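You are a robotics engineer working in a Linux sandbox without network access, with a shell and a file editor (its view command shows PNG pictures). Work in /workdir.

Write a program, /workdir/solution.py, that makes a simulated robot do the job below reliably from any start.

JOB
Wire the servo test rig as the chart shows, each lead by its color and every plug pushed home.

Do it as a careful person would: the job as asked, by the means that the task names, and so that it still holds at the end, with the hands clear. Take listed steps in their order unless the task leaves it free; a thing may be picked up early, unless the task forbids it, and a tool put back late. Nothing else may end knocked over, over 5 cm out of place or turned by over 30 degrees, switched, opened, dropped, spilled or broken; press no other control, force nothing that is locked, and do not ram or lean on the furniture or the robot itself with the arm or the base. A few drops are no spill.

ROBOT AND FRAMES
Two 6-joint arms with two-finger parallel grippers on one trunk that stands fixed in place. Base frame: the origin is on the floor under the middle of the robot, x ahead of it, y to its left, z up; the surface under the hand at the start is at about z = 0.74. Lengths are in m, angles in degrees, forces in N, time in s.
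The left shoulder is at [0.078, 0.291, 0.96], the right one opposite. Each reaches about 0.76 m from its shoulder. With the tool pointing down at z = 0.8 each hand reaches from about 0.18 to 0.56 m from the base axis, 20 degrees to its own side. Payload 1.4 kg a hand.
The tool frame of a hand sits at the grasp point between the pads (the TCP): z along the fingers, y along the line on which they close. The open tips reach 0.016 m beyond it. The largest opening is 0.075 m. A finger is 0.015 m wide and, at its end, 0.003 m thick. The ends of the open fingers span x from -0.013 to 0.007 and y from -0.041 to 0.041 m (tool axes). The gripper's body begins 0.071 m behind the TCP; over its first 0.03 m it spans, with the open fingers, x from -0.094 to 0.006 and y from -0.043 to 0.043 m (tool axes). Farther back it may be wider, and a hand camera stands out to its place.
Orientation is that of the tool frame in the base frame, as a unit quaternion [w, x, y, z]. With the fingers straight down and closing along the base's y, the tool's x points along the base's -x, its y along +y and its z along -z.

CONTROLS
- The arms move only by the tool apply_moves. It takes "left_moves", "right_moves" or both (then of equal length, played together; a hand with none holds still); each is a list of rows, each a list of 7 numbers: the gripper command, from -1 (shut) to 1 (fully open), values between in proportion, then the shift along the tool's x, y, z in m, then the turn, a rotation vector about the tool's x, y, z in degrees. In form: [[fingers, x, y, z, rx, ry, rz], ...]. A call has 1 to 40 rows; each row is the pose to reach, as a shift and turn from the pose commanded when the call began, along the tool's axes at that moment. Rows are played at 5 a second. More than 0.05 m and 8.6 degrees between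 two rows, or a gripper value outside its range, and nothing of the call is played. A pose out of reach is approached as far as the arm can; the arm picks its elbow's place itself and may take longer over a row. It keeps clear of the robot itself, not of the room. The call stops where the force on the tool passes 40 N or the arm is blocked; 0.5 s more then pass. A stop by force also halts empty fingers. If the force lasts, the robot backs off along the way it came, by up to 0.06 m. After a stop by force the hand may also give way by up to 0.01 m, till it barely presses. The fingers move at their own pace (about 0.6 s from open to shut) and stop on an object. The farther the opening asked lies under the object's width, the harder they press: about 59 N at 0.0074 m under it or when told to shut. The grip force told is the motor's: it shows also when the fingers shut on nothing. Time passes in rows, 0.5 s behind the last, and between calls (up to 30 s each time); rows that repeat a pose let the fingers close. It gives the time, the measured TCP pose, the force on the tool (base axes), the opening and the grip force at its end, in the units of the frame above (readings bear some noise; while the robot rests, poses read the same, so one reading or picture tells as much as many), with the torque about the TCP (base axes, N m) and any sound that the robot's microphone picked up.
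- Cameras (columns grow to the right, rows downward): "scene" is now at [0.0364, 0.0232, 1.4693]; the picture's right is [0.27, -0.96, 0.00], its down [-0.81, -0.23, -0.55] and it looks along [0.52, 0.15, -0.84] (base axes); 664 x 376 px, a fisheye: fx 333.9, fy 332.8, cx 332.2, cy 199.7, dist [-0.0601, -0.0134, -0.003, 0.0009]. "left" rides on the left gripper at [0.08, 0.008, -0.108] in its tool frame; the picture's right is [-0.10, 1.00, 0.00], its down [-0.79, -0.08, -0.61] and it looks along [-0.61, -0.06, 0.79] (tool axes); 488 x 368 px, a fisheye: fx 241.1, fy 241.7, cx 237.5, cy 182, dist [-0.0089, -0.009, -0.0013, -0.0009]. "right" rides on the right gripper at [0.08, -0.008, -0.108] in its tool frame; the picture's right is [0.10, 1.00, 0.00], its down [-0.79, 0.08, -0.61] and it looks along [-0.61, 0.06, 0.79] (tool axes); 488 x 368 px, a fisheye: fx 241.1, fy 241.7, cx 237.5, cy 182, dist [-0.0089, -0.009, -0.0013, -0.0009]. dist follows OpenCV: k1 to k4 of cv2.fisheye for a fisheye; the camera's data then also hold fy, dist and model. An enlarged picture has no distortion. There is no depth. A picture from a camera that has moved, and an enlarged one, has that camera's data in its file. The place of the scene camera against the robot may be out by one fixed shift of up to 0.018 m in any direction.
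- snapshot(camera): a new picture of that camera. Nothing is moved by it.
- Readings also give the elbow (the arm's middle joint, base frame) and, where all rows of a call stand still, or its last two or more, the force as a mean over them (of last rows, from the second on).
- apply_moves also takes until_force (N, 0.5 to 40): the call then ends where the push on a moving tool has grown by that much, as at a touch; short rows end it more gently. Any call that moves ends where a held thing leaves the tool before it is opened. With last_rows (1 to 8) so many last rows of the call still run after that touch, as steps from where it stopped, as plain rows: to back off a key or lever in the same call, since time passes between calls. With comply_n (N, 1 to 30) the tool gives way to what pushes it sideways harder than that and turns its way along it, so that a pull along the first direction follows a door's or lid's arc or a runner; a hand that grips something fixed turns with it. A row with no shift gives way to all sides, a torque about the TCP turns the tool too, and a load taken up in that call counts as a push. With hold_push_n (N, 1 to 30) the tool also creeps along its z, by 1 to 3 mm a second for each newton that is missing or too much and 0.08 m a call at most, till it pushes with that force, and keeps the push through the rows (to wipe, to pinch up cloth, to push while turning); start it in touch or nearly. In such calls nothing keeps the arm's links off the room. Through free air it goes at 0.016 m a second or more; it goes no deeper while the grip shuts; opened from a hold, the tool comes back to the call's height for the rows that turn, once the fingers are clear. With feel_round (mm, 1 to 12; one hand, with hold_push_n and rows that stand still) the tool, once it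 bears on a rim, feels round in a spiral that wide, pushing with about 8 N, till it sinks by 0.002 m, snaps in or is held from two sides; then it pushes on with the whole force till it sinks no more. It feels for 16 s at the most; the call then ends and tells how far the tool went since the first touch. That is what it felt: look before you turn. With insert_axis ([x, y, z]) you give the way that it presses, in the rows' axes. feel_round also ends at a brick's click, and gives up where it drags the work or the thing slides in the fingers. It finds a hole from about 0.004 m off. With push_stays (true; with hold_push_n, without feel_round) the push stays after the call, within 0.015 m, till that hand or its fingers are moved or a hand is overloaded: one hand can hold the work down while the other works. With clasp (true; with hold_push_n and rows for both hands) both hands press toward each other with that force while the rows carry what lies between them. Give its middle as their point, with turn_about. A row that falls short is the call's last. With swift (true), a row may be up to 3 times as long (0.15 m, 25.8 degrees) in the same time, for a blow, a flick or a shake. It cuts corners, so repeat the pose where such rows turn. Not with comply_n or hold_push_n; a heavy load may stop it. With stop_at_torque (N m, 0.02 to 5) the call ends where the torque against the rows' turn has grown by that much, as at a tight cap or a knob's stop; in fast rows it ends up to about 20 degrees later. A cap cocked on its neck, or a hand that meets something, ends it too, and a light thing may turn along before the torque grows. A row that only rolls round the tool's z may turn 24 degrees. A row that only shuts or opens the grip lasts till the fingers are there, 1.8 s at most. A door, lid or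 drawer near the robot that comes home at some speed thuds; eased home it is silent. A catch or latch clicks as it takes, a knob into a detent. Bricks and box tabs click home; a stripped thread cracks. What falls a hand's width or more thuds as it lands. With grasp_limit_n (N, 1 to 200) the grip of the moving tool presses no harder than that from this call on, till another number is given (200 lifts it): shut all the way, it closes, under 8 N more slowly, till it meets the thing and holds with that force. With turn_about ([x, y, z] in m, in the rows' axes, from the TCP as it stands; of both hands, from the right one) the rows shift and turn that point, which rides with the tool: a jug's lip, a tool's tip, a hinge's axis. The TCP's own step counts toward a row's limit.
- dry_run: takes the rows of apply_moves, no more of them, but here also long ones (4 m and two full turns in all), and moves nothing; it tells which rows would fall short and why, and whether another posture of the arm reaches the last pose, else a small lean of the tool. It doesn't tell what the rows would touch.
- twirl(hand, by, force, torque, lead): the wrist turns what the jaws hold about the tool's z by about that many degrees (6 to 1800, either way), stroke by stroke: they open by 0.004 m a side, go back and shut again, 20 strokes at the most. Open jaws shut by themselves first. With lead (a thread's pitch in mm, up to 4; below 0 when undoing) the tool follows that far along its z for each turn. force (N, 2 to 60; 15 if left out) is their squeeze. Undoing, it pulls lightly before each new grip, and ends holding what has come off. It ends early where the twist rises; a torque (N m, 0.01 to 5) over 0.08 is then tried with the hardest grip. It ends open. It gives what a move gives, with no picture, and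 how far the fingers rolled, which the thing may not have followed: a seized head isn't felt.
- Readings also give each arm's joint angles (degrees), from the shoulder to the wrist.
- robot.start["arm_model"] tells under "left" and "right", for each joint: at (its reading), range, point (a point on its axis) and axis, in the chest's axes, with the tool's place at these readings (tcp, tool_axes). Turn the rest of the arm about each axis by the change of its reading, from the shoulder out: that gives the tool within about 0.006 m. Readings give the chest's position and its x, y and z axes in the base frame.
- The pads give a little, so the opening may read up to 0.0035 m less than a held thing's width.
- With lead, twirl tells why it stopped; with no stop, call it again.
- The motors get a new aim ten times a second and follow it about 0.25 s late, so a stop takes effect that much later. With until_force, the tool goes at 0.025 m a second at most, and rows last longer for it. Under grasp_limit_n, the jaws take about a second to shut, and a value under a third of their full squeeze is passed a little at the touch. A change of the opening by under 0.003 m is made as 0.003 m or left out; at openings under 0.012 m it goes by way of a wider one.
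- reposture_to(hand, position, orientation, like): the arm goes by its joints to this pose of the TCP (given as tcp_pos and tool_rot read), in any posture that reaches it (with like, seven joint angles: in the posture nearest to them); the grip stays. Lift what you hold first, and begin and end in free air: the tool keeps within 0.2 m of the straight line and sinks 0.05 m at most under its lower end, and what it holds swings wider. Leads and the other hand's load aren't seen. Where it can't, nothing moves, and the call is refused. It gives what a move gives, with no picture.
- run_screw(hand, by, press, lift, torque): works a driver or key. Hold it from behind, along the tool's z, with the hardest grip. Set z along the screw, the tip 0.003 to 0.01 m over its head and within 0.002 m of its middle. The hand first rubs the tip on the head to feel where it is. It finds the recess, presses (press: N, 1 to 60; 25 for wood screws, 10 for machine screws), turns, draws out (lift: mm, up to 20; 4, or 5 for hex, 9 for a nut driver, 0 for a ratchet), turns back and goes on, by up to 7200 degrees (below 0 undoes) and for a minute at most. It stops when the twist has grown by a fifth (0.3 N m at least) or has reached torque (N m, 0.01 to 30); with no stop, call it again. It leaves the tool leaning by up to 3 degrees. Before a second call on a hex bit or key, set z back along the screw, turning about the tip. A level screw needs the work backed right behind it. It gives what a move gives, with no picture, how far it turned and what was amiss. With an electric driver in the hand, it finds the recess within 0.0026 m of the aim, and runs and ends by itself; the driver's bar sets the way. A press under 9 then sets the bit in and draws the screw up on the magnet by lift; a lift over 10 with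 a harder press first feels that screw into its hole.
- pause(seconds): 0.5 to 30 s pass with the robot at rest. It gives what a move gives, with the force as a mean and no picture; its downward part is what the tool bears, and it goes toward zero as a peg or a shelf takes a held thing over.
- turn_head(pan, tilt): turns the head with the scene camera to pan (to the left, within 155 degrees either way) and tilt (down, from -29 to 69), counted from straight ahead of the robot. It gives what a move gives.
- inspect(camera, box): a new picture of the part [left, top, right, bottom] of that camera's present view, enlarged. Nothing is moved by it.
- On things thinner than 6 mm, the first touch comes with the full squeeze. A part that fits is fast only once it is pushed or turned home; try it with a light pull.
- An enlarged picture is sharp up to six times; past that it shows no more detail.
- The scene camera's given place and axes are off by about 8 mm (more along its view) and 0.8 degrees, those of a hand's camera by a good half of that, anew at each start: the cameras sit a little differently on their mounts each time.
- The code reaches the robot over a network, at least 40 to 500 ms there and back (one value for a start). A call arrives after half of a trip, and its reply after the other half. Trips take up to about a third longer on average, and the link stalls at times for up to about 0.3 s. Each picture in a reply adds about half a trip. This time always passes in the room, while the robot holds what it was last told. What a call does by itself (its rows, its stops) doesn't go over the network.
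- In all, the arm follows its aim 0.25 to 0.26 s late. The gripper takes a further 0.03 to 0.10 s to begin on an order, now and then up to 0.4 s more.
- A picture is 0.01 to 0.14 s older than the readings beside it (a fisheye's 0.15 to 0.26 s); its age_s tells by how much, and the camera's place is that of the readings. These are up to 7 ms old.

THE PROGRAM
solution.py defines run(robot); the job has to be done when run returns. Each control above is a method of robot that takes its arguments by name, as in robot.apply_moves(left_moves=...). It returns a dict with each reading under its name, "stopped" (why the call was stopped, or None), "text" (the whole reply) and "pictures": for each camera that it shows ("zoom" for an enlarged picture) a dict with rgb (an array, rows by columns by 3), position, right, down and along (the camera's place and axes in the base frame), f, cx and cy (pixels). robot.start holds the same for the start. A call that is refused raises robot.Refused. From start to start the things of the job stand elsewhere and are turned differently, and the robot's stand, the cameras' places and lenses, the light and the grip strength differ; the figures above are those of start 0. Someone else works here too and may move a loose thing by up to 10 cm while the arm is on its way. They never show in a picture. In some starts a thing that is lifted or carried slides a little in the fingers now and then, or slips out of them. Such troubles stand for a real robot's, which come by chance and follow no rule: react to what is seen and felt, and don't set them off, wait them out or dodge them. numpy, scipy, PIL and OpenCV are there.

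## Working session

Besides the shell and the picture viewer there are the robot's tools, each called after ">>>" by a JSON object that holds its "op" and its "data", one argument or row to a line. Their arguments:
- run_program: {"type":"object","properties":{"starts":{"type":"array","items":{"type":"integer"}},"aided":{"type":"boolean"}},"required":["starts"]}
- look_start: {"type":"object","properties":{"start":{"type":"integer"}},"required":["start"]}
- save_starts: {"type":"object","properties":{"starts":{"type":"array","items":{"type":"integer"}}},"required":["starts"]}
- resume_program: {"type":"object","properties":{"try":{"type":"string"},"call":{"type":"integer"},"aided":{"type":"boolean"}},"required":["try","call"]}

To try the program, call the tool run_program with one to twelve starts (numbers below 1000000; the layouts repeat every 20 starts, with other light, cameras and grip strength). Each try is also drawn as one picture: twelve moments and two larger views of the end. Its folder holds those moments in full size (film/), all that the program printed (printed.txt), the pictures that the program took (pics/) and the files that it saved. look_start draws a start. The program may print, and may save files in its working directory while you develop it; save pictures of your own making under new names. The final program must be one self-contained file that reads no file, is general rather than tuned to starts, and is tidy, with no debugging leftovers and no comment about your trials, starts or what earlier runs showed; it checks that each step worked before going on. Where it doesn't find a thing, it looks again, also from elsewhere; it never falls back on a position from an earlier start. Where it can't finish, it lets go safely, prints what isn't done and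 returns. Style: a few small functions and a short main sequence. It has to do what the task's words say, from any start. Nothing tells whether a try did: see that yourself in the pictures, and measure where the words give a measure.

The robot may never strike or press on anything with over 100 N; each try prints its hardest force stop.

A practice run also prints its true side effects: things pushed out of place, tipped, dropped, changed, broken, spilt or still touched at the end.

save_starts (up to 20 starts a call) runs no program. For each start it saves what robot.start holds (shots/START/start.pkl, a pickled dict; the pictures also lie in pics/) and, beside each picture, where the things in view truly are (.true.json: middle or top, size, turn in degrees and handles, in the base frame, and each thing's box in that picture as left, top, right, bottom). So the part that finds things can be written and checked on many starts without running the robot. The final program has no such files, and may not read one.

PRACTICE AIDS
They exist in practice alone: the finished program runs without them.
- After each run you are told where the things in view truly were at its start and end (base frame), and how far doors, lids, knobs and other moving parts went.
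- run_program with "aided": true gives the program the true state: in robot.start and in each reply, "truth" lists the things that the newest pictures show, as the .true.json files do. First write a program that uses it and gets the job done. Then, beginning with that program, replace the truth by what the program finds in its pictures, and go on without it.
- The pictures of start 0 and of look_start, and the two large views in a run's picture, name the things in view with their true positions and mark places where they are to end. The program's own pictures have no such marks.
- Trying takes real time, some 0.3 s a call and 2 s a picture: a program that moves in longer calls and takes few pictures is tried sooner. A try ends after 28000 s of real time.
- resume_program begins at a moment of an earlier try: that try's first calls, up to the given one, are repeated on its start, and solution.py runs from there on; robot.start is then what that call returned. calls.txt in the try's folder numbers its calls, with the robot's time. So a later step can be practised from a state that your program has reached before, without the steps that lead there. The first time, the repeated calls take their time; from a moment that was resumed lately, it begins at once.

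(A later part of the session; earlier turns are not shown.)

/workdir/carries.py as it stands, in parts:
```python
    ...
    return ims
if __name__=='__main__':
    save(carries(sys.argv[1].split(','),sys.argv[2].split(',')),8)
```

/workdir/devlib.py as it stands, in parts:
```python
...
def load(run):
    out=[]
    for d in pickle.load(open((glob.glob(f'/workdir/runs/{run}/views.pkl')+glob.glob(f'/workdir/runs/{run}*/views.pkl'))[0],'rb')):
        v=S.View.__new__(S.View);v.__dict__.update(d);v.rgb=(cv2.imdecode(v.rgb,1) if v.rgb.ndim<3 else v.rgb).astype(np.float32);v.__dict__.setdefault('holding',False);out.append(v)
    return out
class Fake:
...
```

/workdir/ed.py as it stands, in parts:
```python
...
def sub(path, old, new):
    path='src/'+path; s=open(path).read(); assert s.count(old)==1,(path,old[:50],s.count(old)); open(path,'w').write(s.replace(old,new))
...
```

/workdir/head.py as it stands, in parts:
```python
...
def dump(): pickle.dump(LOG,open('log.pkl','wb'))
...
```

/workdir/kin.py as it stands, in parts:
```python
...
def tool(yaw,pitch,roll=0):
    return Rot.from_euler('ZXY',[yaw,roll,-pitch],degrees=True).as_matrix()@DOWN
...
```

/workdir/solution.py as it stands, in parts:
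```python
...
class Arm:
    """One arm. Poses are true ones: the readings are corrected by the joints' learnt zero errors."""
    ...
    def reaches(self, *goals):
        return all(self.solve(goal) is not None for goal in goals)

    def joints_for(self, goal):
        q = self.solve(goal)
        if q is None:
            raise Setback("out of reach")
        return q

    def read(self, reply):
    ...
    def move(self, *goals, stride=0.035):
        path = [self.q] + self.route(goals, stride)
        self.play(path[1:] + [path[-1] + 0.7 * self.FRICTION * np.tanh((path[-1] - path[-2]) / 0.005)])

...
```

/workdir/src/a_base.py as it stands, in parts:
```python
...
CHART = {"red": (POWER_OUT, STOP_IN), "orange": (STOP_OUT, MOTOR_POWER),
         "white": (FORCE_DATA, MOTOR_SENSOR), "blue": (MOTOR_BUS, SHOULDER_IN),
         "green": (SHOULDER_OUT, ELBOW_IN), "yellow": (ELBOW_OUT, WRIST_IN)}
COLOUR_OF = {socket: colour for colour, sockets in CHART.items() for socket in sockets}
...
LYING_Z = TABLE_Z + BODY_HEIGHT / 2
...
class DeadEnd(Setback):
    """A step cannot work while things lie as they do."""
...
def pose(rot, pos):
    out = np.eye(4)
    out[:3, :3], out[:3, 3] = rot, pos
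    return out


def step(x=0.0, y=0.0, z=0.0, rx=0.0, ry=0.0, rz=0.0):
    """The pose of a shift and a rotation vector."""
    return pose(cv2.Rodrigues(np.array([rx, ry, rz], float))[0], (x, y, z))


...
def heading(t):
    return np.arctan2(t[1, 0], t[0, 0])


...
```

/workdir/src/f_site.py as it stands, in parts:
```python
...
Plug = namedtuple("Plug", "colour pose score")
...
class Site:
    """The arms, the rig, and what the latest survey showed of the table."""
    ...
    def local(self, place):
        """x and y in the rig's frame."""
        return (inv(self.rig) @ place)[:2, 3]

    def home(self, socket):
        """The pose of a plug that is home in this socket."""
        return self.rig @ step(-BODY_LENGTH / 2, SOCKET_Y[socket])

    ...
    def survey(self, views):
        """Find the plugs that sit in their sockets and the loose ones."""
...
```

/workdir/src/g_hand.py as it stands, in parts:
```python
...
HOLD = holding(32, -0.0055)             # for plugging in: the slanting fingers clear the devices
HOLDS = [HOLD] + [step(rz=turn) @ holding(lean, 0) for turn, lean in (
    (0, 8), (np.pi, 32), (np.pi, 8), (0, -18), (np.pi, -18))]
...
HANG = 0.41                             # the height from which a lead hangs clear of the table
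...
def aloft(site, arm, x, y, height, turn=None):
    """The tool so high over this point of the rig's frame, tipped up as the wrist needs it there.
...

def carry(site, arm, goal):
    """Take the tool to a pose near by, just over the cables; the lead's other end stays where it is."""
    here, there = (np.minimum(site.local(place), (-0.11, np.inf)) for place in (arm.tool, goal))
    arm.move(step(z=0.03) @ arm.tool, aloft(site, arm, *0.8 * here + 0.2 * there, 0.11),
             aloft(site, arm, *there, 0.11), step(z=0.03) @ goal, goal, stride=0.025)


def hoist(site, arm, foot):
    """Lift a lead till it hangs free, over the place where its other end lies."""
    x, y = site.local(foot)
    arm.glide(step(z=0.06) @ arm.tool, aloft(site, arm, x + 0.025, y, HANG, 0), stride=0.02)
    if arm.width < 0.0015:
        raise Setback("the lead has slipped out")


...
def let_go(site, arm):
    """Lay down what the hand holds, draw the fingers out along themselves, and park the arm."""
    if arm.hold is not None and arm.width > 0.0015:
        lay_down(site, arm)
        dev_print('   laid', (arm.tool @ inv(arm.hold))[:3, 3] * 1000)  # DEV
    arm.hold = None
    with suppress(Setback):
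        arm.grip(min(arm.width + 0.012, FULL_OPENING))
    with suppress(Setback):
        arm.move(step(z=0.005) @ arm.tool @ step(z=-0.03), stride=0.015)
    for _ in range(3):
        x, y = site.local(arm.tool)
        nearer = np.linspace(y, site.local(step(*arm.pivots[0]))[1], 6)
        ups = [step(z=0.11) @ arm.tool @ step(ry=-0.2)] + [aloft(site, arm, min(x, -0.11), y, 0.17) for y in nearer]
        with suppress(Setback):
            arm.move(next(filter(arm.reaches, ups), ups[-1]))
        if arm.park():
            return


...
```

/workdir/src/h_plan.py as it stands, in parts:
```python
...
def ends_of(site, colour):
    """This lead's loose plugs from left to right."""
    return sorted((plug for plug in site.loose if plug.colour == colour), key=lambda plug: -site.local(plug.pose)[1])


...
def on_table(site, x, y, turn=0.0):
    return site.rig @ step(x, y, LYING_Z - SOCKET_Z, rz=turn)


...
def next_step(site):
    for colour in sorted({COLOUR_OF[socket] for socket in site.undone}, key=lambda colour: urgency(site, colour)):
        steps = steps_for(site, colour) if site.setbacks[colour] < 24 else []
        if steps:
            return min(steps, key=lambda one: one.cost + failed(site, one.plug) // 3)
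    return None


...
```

```bash
cd /workdir && cat devlib.py lg.sh res.py build.sh py; cat src/x_hang.py; ls runs
```

```text
import pickle,sys,cv2,numpy as np,glob
sys.path.insert(0,'/workdir')
import solution as S
from solution import *
np.set_printoptions(precision=2,suppress=True,linewidth=200)
def load(run):
    out=[]
    for d in pickle.load(open((glob.glob(f'/workdir/runs/{run}/views.pkl')+glob.glob(f'/workdir/runs/{run}*/views.pkl'))[0],'rb')):
        v=S.View.__new__(S.View);v.__dict__.update(d);v.rgb=(cv2.imdecode(v.rgb,1) if v.rgb.ndim<3 else v.rgb).astype(np.float32);v.__dict__.setdefault('holding',False);out.append(v)
    return out
class Fake:
    def __init__(s,k): s.start=pickle.load(open(f'/workdir/shots/{k}/start.pkl','rb'))
def save(ims,cols,name='a'):
    h=max(i.shape[0] for i in ims);w=max(i.shape[1] for i in ims)
    W=np.zeros((h*((len(ims)+cols-1)//cols),w*cols,3),np.uint8)
    for k,i in enumerate(ims):
        i=np.nan_to_num(i).clip(0,255).astype(np.uint8)
        if i.ndim==2:i=np.dstack([i]*3)
        W[k//cols*h:k//cols*h+i.shape[0],k%cols*w:k%cols*w+i.shape[1]]=i
    cv2.imwrite(f'/workdir/tmp/{name}.png',W[...,::-1])
S.dev_print=lambda *a:None
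def overlay(v,plug,colour,size=300,half=None):
    im=np.ascontiguousarray((255*(v.rgb/255)**0.7).astype(np.uint8))
    c=v.project(plug,[(-0.004,0,0)])[0]; h=half or 0.032*v.f/norm(plug[:3,3]-v.camera[:3,3])
    s=size/(2*h); M=np.array([[s,0,size/2-s*c[0]],[0,s,size/2-s*c[1]]])
    im=cv2.warpAffine(im,M,(size,size))
    p,a,r,o=plug_outline(v,plug,colour)
    for uv in v.project(plug,p+o*r[:,None]): cv2.circle(im,tuple(int(t) for t in (M@[*uv,1])*16),20,(255,0,255),-1,cv2.LINE_AA,4)
    if hasattr(v,'dev') and len(v.dev['found']):
        for uv in v.project(np.eye(4),v.dev['found']): cv2.circle(im,tuple(int(t) for t in (M@[*uv,1])*16),12,(0,255,255),-1,cv2.LINE_AA,4)
    return im[::-1,::-1] if hasattr(v,'side') else im
def table_colour0(V,side):
    v=[v for v in V if getattr(v,'side',None)==side][0]
    return np.median(v.rgb[:150].reshape(-1,3),axis=0)
def truth_plug(v,colour):
    ts=[t for t in v.truth if t['name']==colour+' plug']
    t=min(ts,key=lambda t:norm(v.tool[:2,3]-t['centre'][:2]))
    return step(*t['centre'],rz=np.radians(t['yaw']+90))@step(x=(SLEEVE_LENGTH-PIN_LENGTH[colour])/2)
def shifts2(r,s):
    x,y=grid(np.arange(-r,r+1e-9,s),np.arange(-r,r+1e-9,s)); return np.c_[x.ravel(),y.ravel(),0*x.ravel()]
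def show(run,ids,cols=6,size=300,half=None):
    V=load(run); ims=[]
    for i in ids:
        v=V[i]
        if hasattr(v,'plug'):
            src=v.rgb
            if hasattr(v,'seen'):
                src=v.rgb.copy()
                for uv in v.project(v.seen,EDGES[0]):
                    if 0<=uv[0]<src.shape[1] and 0<=uv[1]<src.shape[0]: src[int(uv[1]+.5)-0:int(uv[1]+.5)+1,int(uv[0]+.5):int(uv[0]+.5)+1]=(255,0,0)
            keep=v.rgb; v.rgb=src; im=overlay(v,v.plug,v.colour,size,half).copy(); v.rgb=keep
        else:
            im=cv2.resize((255*(v.rgb/255)**0.7).astype(np.uint8),(size,size),interpolation=cv2.INTER_AREA)
            if hasattr(v,'side'): im=im[::-1,::-1].copy()
        cv2.putText(im,str(i),(3,14),0,0.5,(0,255,255),1); ims.append(im)
    save(ims,cols)
def topview(V,i,res=0.0025):
    """rectified table from the 3 scene views that begin at i"""
    x,y=grid(np.arange(0.03,-0.36,-res),np.arange(0.62,-0.62,-res)); pts=np.dstack([x,y,0*x+LYING_Z-SOCKET_Z])
    import warnings
    with warnings.catch_warnings():
        warnings.simplefilter('ignore'); im=np.nanmean([v.sample(v.rgb,v.rig,pts) for v in V[i:i+3]],axis=0)
    im=np.ascontiguousarray((255*(np.nan_to_num(im)/255)**0.8).astype(np.uint8)); cv2.putText(im,str(i),(3,14),0,0.5,(0,255,255),1); return im
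def tops(run,first=0,last=9999,cols=3,res=0.0025,every=1):
    import re
    V=load(run); ids=[int(n) for n in re.findall(r'STEP t \S+ view (\d+)',open(f'/workdir/runs/{run}/log.txt').read())]
    save([topview(V,i,res) for i in ids if first<=i<=last and i+3<=len(V)][::every],cols)
#!/bin/bash
# lg.sh run [first view]: one line per step
grep -hE "^(STEP|WIRE|TRANSFER|PRESS|SETBACK|END|   ROLL)" runs/$1/log.txt | awk '/^STEP/{printf "\nv%s ", $5; next} {sub(/\(the readings.*/,""); printf "%s; ", substr($0,1,95)}' | sed 's/  */ /g; s/\[ /[/g; s/\.\]/]/g; s/\. / /g; s/SETBACK [a-z]* /!! /; s/the [a-z]* plug //; s/bearing /b/; s/TRANSFER/T/; s/WIRE/W/; s/-> />/' | awk -v f=${2:-0} 'substr($1,2)+0>=f' | cut -c1-140; echo
import sys,re,glob
for f in sorted(glob.glob('runs/%s*/log.txt'%sys.argv[1])):
    k=f.split('start')[1].split('/')[0]; out=''; L=open(f).read().split('\n'); first=True
    for i,l in enumerate(L):
        if l.startswith(('WIRE','PRESS')): first=True
        if 'RESULT' in l:
            w=l.replace('[',' ').replace(']',' ').split()
            aim=list(map(float,w[7:9])); end=list(map(float,w[10:13]))
            if first: out+='\n %s %s %s%s:'%(k,w[1][0],w[2][:3],w[3]); first=False
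            out+=' %s(%.1f %.1f|%.1f %.1f %.1f)'%('OK' if w[5]=='True' else 'x',*aim,*end)
    print(out,end='')
print()
#!/bin/bash
cd /workdir/src && cat a_base.py b_arm.py c_view.py d_cal.py e_plug.py f_site.py g_hand.py h_plan.py z_dev.py "$@" > ../solution.py
#!/bin/bash
PYTHONPATH=/workdir:$PYTHONPATH exec python3 "$@"

def high(site, x, y, h, turn=0):
    return site.rig @ step(x, y, TABLE_Z - SOCKET_Z + h, rz=turn) @ leaning(20 + 125 * h)

VARIANTS = [(-0.10, 0.20, 0), (-0.10, 0.12, 0), (-0.10, 0.04, 0), (-0.16, 0.20, 0), (-0.16, 0.12, 0), (-0.08, 0.14, 0.09)]

def _run(robot):
    site = Site(robot)
    for _ in range(7):
        site.survey(site.scene_views())
        todo = next_step(site)
        if todo.action is not put_aside or todo.rank > 2:
            break
        with suppress(Setback):
            todo.action(site, todo.plug, todo.target)
    shift = int(abs(robot.start['left_tcp_pos'][1]) * 1e4)
    last = {}
    for k in range(len(VARIANTS)):
        v = (k + shift) % len(VARIANTS)
        xt, D, bulge = VARIANTS[v]
        for arm, colour, side in zip(site.arms, ('blue', 'white'), (1, -1)):
            plugs = ends_of(site, colour)
            if not plugs:
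                continue
            plug = min(plugs, key=lambda p: apart(p.pose, last[colour]) if colour in last else side * site.local(p.pose)[1])
            yt = side * 0.53
            yf = yt - side * D
            try:
                with site.using(arm):
                    hold = next((h for h in HOLDS if can_hold(site, arm, plug.pose, h)), HOLD)
                    pick(site, arm, plug, hold)
                    x0, y0 = site.local(arm.tool)
                    spot = site.rig @ step(-0.095, yf, LYING_Z - SOCKET_Z)
                    arm.move(step(z=0.03) @ arm.tool, high(site, -0.12, (y0 + yt) / 2, 0.2), high(site, xt, yt, 0.41), stride=0.025)
                    robot.pause(seconds=1.5)
                    way = [high(site, xt + (-0.105 - xt) * s - bulge * np.sin(np.pi * s), yt + (yf - yt) * s, 0.38 - 0.3 * s) for s in np.linspace(0, 1, 7)]
                    arm.move(*way, step(z=0.012) @ spot @ arm.hold, stride=0.02)
                    last[colour] = spot
                    DEV['done'] = DEV.get('done', []) + [(colour, [h is hold for h in HOLDS].index(True))]
            except Setback as s:
                dev_print('XX setback', colour, s)
        n = len(DEV['views'])
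        site.survey(site.scene_views())
        truth = robot.snapshot(camera='scene').get('truth') or []
        for colour, hold in DEV.pop('done', []):
            dev_print('XX', v, colour, hold, n, [(np.round((inv(site.rig) @ step(*t['centre']))[:2, 3] * 1000).astype(int).tolist(), round(t['yaw'] + 90), t['tilt']) for t in truth if t['name'] == colour + ' plug'])
002_start1
003_start0
004_start0
005_start0
006_start0
007_start0
008_start0
009_start0
010_start0
011_start0
012_start0
013_start1
013_start10
013_start2
013_start3
013_start4
013_start5
013_start6
013_start7
013_start8
013_start9
014_start0
014_start1
015_start1
016_start1
017_start1
018_start0
018_start1
018_start2
018_start3
018_start4
018_start5
019_start2
020_start0
020_start1
020_start2
020_start3
020_start4
020_start5
020_start6
020_start7
021_start10
021_start11
021_start12
021_start13
021_start8
021_start9
022_start0
022_start14
022_start5
023_start14
023_start15
023_start16
023_start17
023_start18
023_start19
023_start24
023_start30
023_start31
023_start32
024_start10
024_start3
024_start5
024_start7
025_start7
```

```bash
cd /workdir && cat > toy.py <<'EOF'
from devlib import *
import re,time,os
def site_of(run,first=None):
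    k=int(run.split('start')[1]); cachef=f'/workdir/tmp/site_{run}_{first}.pkl'
    s=Site.__new__(Site); r=Fake(k%20); s.robot=r; s.arms=[Arm(r,'left'),Arm(r,'right')]
    s.seated,s.wired,s.loose=set(),set(),[]; s.setbacks,s.resets,s.failures,s.begun=Counter(),Counter(),[],None
    if os.path.exists(cachef):
        z,s.rig,s.seated,loose,s.distance=pickle.load(open(cachef,'rb')); s.loose=[Plug(*p) for p in loose]
    else:
        V=load(run)
        ids=[int(n) for n in re.findall(r'STEP t \S+ view (\d+)',open(f'/workdir/runs/{run}/log.txt').read())]
        i=ids[0] if first is None else first
        z=[[v for v in V if getattr(v,'side',None)==a.side][-1].zero for a in s.arms]
        s.rig=V[i].rig; s.survey(V[i:i+3])
        pickle.dump((z,s.rig,s.seated,[tuple(p) for p in s.loose],s.distance),open(cachef,'wb'))
    for a,zz in zip(s.arms,z): a.zero_error=zz; a.q=a.q_aim=Arm.PARKED
    s.wired=set(s.seated)
    return s
def redraw(s,colour):
    ends=[s.local(p.pose) for p in ends_of(s,colour)]+[s.local(s.home(k)) for k in s.seated&set(CHART[colour])]
    lead=np.zeros(s.MAP_X.shape,np.uint8)
    if len(ends)==2:
        a,b=ends; d=norm(a-b); sag=np.sqrt(max(0.34**2-d*d,0))/2*0.85
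        t=np.linspace(0,1,200)[:,None]; p=a+(b-a)*(0.5-0.5*np.cos(np.pi*t)); p[:,0]-=sag*np.sin(np.pi*t[:,0])
        for x,y in p: cv2.circle(lead,(int((y+0.62)/0.002),int((x+0.31)/0.002)),1,1,-1)
    s.distance[colour]=distance_transform_edt(lead==0)*0.002
def simulate(s,out,fail=None):
    st={}
    def play(self,path): self.q=self.q_aim=path[-1]; st['rows']=st.get('rows',0)+len(path)
    Arm.play=play
    def pick(arm,plug,hold):
        if fail and fail(plug): raise DeadEnd('toy')
        st.update(plug=plug,hung=None,h=[h is hold for h in HOLDS].index(True)); arm.hold=hold; arm.width=0.015
        arm.q=arm.q_aim=arm.joints_for(plug.pose@hold)
    def pinch(arm,cable,hold): pick(arm,cable._replace(score=7),hold); out.append('PINCH')
    def pull_out(site,arm,socket):
        p=Plug(COLOUR_OF[socket],site.home(socket)@step(-0.05,0,0.01),1); s.seated.discard(socket); s.wired.discard(socket); s.loose.append(p); pick(arm,p._replace(score=7),HOLD); st['plug']=p; out.append('PULL')
    real_land=simulate.__dict__.setdefault('land',S.land)
    def land(site,arm,spot,aside):
        real_land(site,arm,spot,aside); st['hung']=(spot,aside)
    def settle(arm):
        p=st['plug']; s.loose=[o for o in s.loose if o is not p]
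        if st['hung']:
            spot,aside=st['hung']; s.loose=[o for o in s.loose if o.colour!=p.colour]; y=s.local(spot)[1]
            if aside: s.loose.append(Plug(p.colour,on_table(s,-0.13,y+np.sign(aside)*np.interp(abs(aside),(.06,.2),(.075,.175)),np.sign(aside)*0.5),1))
            else: s.loose+=[Plug(p.colour,on_table(s,-0.1,y+k*0.08,k*0.5),1) for k in (1,-1)]
        return 'H%+d'%round(st['hung'][1]*100) if st['hung'] else ''
    def let_go(site,arm):
        if arm.hold is not None:
            p=st['plug']; spot=arm.tool@inv(arm.hold); spot=step(*spot[:2,3],LYING_Z,rz=heading(spot)); h=settle(arm)
            if h!='H+0': s.loose.append(Plug(p.colour,spot,1))
            out.append('%s%d %s %d>%d,%d/%d%s'%(arm.side[0],st['h'],p.colour[0].upper(),s.local(p.pose)[1]*100,s.local(spot)[1]*100,s.local(spot)[0]*100,np.degrees(heading(spot)),h))
            redraw(s,p.colour)
        arm.hold=None; arm.q=arm.q_aim=Arm.PARKED
    def plug_in(site,arm,socket):
        p=st['plug']; h=settle(arm); s.seated.add(socket); s.wired.add(socket); arm.hold=None; redraw(s,p.colour)
        out.append('%s:%s%d(%d)%s'%(arm.side[0],p.colour[0].upper(),socket,s.local(p.pose)[1]*100,h))
    S.pick,S.pinch,S.pull_out,S.land,S.plug_in,S.let_go=pick,pinch,pull_out,land,plug_in,let_go
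    for _ in range(40):
        n=next_step(s)
        if n is None: break
        try: n.action(s,n.plug,n.target)
        except Setback as e: out.append('!'+n.plug.colour+' '+str(e)[:14]); s.setbacks[n.plug.colour]+=1; s.failures+=[n.plug]*e.weight
if __name__=='__main__':
  for run in sys.argv[1:]:
    s=site_of(run); out=[]
    t=time.time(); print(run,round(s.rig[0,3],2),round(s.rig[1,3],2),len(s.loose),end=': ')
    simulate(s,out)
    print('; '.join(out),'|',len(s.wired),'%.0fs'%(time.time()-t),flush=True)
EOF
./build.sh; export OMP_NUM_THREADS=1 OPENBLAS_NUM_THREADS=1; (timeout 550 ./py toy.py 020_start0 020_start1 020_start2 021_start8 > tmp/t1.txt 2>&1 & timeout 550 ./py toy.py 023_start14 023_start15 021_start12 023_start18 > tmp/t2.txt 2>&1; wait); cat tmp/t1.txt tmp/t2.txt
```

```text
020_start0 0.52 0.04 12: r0 W -34>-49,-9/0; r0 W -27>-41,-9/0; l1 B 28>49,-9/0H-12; l0 B 38>41,-9/0; r:G8(-17); r:G9(-23); l:R0(24); l:R1(19); r:Y11(4)H+6; r:Y10(-26); l:O2(-3)H-12; l:O4(10); r0 W -41>14,-9/27H-12; l:W5(2); l:W3(14); l:B6(49)H-6; r:B7(-11) | 12 11s
020_start1 0.52 -0.01 12: r0 W -37>-49,-9/-1; r0 W -30>-41,-9/-1; l0 B 36>49,-9/-1; l0 B 29>41,-9/-1; l:R0(29); l:R1(22); r:G8(-21); r:G9(-28); r:Y11(4)H+6; r:Y10(-26); l:O2(-8)H-12; l:O4(10); r0 W -41>13,-9/-1H-12; r:W5(2); l:W3(13); l:B6(49)H-6; r:B7(-11) | 12 10s
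020_start2 0.52 0.04 12: r1 W -27>-49,-9/-1H+12; r0 W -38>-41,-9/0; l0 B 33>47,-9/0; l1 B 27>41,-9/0; r:G8(-17); r:G9(-24); l:R0(30); l:R1(23); r:Y11(4)H+6; r:Y10(-26); l:O2(-4)H-12; l:O4(10); l:B6(47)H-6; r:B7(-11); r0 W -41>14,-9/27H-12; l:W5(2); l:W3(14) | 12 11s
021_start8 0.51 0.14 12: r0 W -38>-49,-9/-1; r0 W -32>-42,-9/-1; l0 B 34>49,-9/-1; l0 B 28>41,-9/-1; r1 G -22>-22,-9/-1; r:G9(-22); r1 G -15>-16,-9/-1; r:G8(-16); l:R0(23); l:R1(17); r:Y11(2)H+6; r:Y10(-26); l:O2(3)H-12; l:O4(10); r0 W -42>3,-12/-1H-12; l:W3(3)H-12; l:W5(2); l:B7(41)H+9; l:B6(-1) | 12 17s
023_start14 0.53 0.02 12: r0 W -37>-49,-9/2; r0 W -31>-41,-9/2; l1 B 27>49,-9/2H-12; l0 B 38>41,-9/2; r:G8(-17); r:G9(-24); l:R0(23); l:R1(17); r:Y11(4)H+6; r:Y10(-26); l:O2(-7)H-12; l:O4(10); r0 W -41>14,-9/2H-12; l:W5(2); l:W3(14); l:B6(49)H-6; r:B7(-11) | 12 11s
023_start15 0.54 0.04 12: r0 W -42>-49,-9/0; r0 W -35>-41,-9/0; l0 B 34>49,-9/0; l0 B 28>41,-9/0; r:G9(-21); r:G8(-14); l:R0(22); l:R1(16); r:Y11(0)H+6; r:Y10(-26); l:O2(-3)H-12; l:O4(10); r0 W -41>11,-7/27H-12; l:W3(11); l:W5(0); l:B6(49)H-6; r:B7(-11) | 12 11s
021_start12 0.47 0.14 12: r1 W -35>-49,-9/0; r0 W -30>-42,-9/0; l0 B 34>49,-9/0; l0 B 27>41,-9/0; r:G9(-21); r:G8(-16); l:R0(20); l:R1(14); l1 Y 2>-25,-9/0H+20; r:Y11(-25)H+6; r1 Y -26>-28,-9/0; r:Y10(-28); l:O2(-4)H-12; l1 O 10>6,-9/0; l:O4(6); l:B7(41)H+12; l1 B 0>-3,-9/0; l:B6(-3); r0 W -42>1,-9/0H-16; l:W3(1)H-12; l1 W 2>0,-9/0; l:W5(0) | 12 38s
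023_start18 0.51 0.15 12: r0 W -40>-49,-9/0; r0 W -34>-42,-9/0; l0 B 40>49,-9/0; l0 B 33>41,-9/0; r:G9(-20); r:G8(-13); l:R0(26); l:R1(20); r0 Y 2>1,-9/30; !yellow out of reach; r0 Y 1>1,-9/30; !yellow out of reach; r0 Y 1>1,-9/30; !yellow out of reach; l0 Y 8>-25,-9/1H-6; r:Y11(-33); r:Y10(-25); l:O2(-4)H-12; l:O4(10); r0 W -42>3,-15/0H-12; l:W3(3)H-12; l:W5(2); l:B7(41)H+9; l:B6(-1) | 12 22s
```

```bash
cd /workdir && cat > tmp/e1.py <<'EOF'
from ed import *
sub('g_hand.py','''def carry(site, arm, goal):''','''def aloft_near(site, arm, x, y, height, turn=None):
    """The same, moved along the row towards the shoulder as far as the arm needs."""
    poses = (aloft(site, arm, x, nearer, height, turn) for nearer in np.linspace(y, site.local(step(*arm.pivots[0]))[1], 9))
    return next(filter(arm.reaches, poses), aloft(site, arm, x, y, height))


def carry(site, arm, goal):''')
sub('g_hand.py','aloft(site, arm, x + 0.025, y, HANG, 0), stride','aloft_near(site, arm, x + 0.025, y, HANG, 0), stride')
sub('g_hand.py','''        nearer = np.linspace(y, site.local(step(*arm.pivots[0]))[1], 6)
        ups = [step(z=0.11) @ arm.tool @ step(ry=-0.2)] + [aloft(site, arm, min(x, -0.11), y, 0.17) for y in nearer]
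        with suppress(Setback):
            arm.move(next(filter(arm.reaches, ups), ups[-1]))
''','''        up = step(z=0.11) @ arm.tool @ step(ry=-0.2)
        with suppress(Setback):
            arm.move(up if arm.reaches(up) else aloft_near(site, arm, min(x, -0.11), y, 0.17))
''')
EOF
cat ed.py; ./py tmp/e1.py && ./build.sh && cat > tmp/t3.py <<'EOF'
from toy import *
import random
for run in sys.argv[2:]:
    random.seed(int(sys.argv[1])+len(run))
    s=site_of(run); out=[]; bad={}
    def fail(plug):
        if plug.score==7: return False
        key=(plug.colour,*np.round(plug.pose[:2,3],2))
        return bad.setdefault(key,random.random()<0.35)
    t=time.time(); print(run,round(s.rig[0,3],2),round(s.rig[1,3],2),len(s.loose),end=': ')
    simulate(s,out,fail)
    print('; '.join(out).replace(' toy',''),'|',len(s.wired),'%.0fs'%(time.time()-t),flush=True)
EOF
export OMP_NUM_THREADS=1 OPENBLAS_NUM_THREADS=1; (timeout 550 ./py tmp/t3.py 1 020_start0 020_start1 021_start8 > tmp/t1.txt 2>&1 & (timeout 550 ./py toy.py 023_start18;  timeout 500 ./py tmp/t3.py 2 023_start18 021_start12) > tmp/t2.txt 2>&1; wait); cat tmp/t1.txt tmp/t2.txt
```

```text
import os; os.chdir('/workdir')
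def sub(path, old, new):
    path='src/'+path; s=open(path).read(); assert s.count(old)==1,(path,old[:50],s.count(old)); open(path,'w').write(s.replace(old,new))
def between(path, start, end, new):
    path='src/'+path; s=open(path).read(); i=s.index(start); j=s.index(end,i+1) if end else len(s); open(path,'w').write(s[:i]+new+s[j:])
020_start0 0.52 0.04 12: l1 B 28>49,-9/0H-12; l0 B 38>41,-9/0; r0 W -34>-49,-9/0; r0 W -27>-41,-9/0; r:G8(-17); r:G9(-23); !red; l:R1(19)H+9; l:R0(36); r:Y11(4)H+6; !yellow; PULL; r:Y11(-34)H+6; !yellow; PULL; r:Y11(-34)H-12; !yellow; PULL; r:Y11(-34)H+6; !yellow; PULL; r:Y11(-34)H-12; !yellow; PULL; r:Y11(-34)H+6; !yellow; PULL; r:Y11(-34)H-12; !yellow; PULL; r:Y11(-34)H+6; !yellow; l:O2(-3)H-12; l:O4(10); PULL; r:Y11(-34)H-12; !yellow; PULL; r:Y11(-34)H+6; !yellow; PULL; r:Y11(-34)H-12; !yellow; PULL; r:Y11(-34)H+6; !yellow; PULL; r:Y11(-34)H-12; !yellow; PULL; r:Y11(-34)H+6; !yellow; PULL; r:Y11(-34)H-12 | 7 17s
020_start1 0.52 -0.01 12: l0 B 36>49,-9/-1; l0 B 29>41,-9/-1; r0 W -37>-49,-9/-1; r0 W -30>-41,-9/-1; l:R0(29); l:R1(22); !green; r:G9(-28)H+12; r:G8(-10); r:Y11(4)H+6; !yellow; PULL; r:Y11(-34)H+6; !yellow; PULL; r:Y11(-34)H-12; !yellow; PULL; r:Y11(-34)H+6; !yellow; PULL; r:Y11(-34)H-12; !yellow; PULL; r:Y11(-34)H+6; !yellow; PULL; r:Y11(-34)H-12; !yellow; PULL; r:Y11(-34)H+6; !yellow; l:O2(-8)H-12; l:O4(10); PULL; r:Y11(-34)H-12; !yellow; PULL; r:Y11(-34)H+6; !yellow; PULL; r:Y11(-34)H-12; !yellow; PULL; r:Y11(-34)H+6; !yellow; PULL; r:Y11(-34)H-12; !yellow; PULL; r:Y11(-34)H+6; !yellow; PULL; r:Y11(-34)H-12 | 7 17s
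021_start8 0.51 0.14 12: l0 B 34>49,-9/-1; l0 B 28>41,-9/-1; r0 W -38>-49,-9/-1; r0 W -32>-42,-9/-1; r1 G -22>-22,-9/-1; r:G9(-22); !green; PULL; r:G9(-22)H+12; r:G8(-10); l:R0(23); l:R1(17); !yellow; !yellow; PINCH; l4 Y 8>20,-14/0H+0; !yellow; l0 Y 28>-24,-15/27H-6; r:Y11(-31); !yellow; PULL; r:Y11(-34)H-12; r:Y10(-46); l:O2(3)H-12; l:O4(10); r0 W -42>3,-12/-1H-12; !white; !white; PINCH; l1 W -1>-9,-14/0H+0; l:W3(-1)H-12; !white; PULL; l:W3(14)H-12; !white; PULL; l:W3(14)H+9; !white; PULL; l:W3(14)H-12; !white; PULL; l:W3(14)H+9; !white; PULL; l:W3(14)H-12; !white; PULL; l:W3(14)H+9; !white | 9 141s
023_start18 0.51 0.15 12: r0 W -40>-49,-9/0; r0 W -34>-42,-9/0; l0 B 40>49,-9/0; l0 B 33>41,-9/0; r:G9(-20); r:G8(-13); l:R0(26); l:R1(20); r:Y11(2)H+6; r:Y10(-26); l:O2(-4)H-12; l:O4(10); r0 W -42>3,-15/0H-12; l:W3(3)H-12; l:W5(2); l:B7(41)H+9; l:B6(-1) | 12 15s
023_start18 0.51 0.15 12: !blue; l0 B 33>45,-9/0H+6; r0 W -40>-49,-9/0; r0 W -34>-42,-9/0; !green; !green; PINCH; r1 G -18>-22,-14/0H+0; !green; !green; PINCH; r1 G -21>-22,-14/0H+0; !green; !green; PINCH; r1 G -21>-22,-14/0H+0; !green; !green; !red; l:R1(20)H+12; l:R0(38); l:O2(-4)H-6; !orange; PULL; l:O2(22)H-6; !orange; PULL; l:O2(22)H+20; !orange; PULL; l:O2(22)H-6; !orange; PULL; l:O2(22)H+20; !orange; PULL; l:O2(22)H-6; !orange; PULL; l:O2(22)H+20; !orange; PULL; l:O2(22)H-6; !orange; PULL; l:O2(22)H+20; !orange; PULL; l:O2(22)H-6; !orange; PULL; l:O2(22)H+20; !orange | 3 16s
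021_start12 0.47 0.14 12: !blue; l0 B 27>41,-9/0H+12; r1 W -35>-49,-9/0; r0 W -30>-42,-9/0; !green; !green; PINCH; r4 G -27>-32,-14/0H+0; !green; !green; !green no hand can ta; PINCH; r1 G -34>-32,-14/0H+0; !green; !green; !green no hand can ta; l:R0(20); !red; PULL; l:R0(34)H-12; !red; PULL; l:R0(34)H+16; l:R1(48); l:O2(-4)H-6; l1 O 14>-1,-9/0; !orange; PULL; l:O2(22)H-6; l1 O 14>-1,-9/0; !orange; PULL; l:O2(22)H+16; l1 O 36>-1,-9/0; !orange; PULL; l:O2(22)H-6; l1 O 14>-1,-9/0; !orange; PULL; l:O2(22)H+16; l1 O 36>-1,-9/0; !orange; PULL; l:O2(22)H-6; l1 O 14>-1,-9/0; !orange; PULL; l:O2(22)H+16; l1 O 36>-1,-9/0 | 3 32s
```

```bash
cd /workdir && sed -i 's/STEP|WIRE|TRANSFER|PRESS|SETBACK|END|   ROLL/STEP|WIRE|TRANSFER|PRESS|SHAKE|SETBACK|END/' lg.sh && ./build.sh && cp solution.py old/sol_026.py
```

```text
(no output)
```

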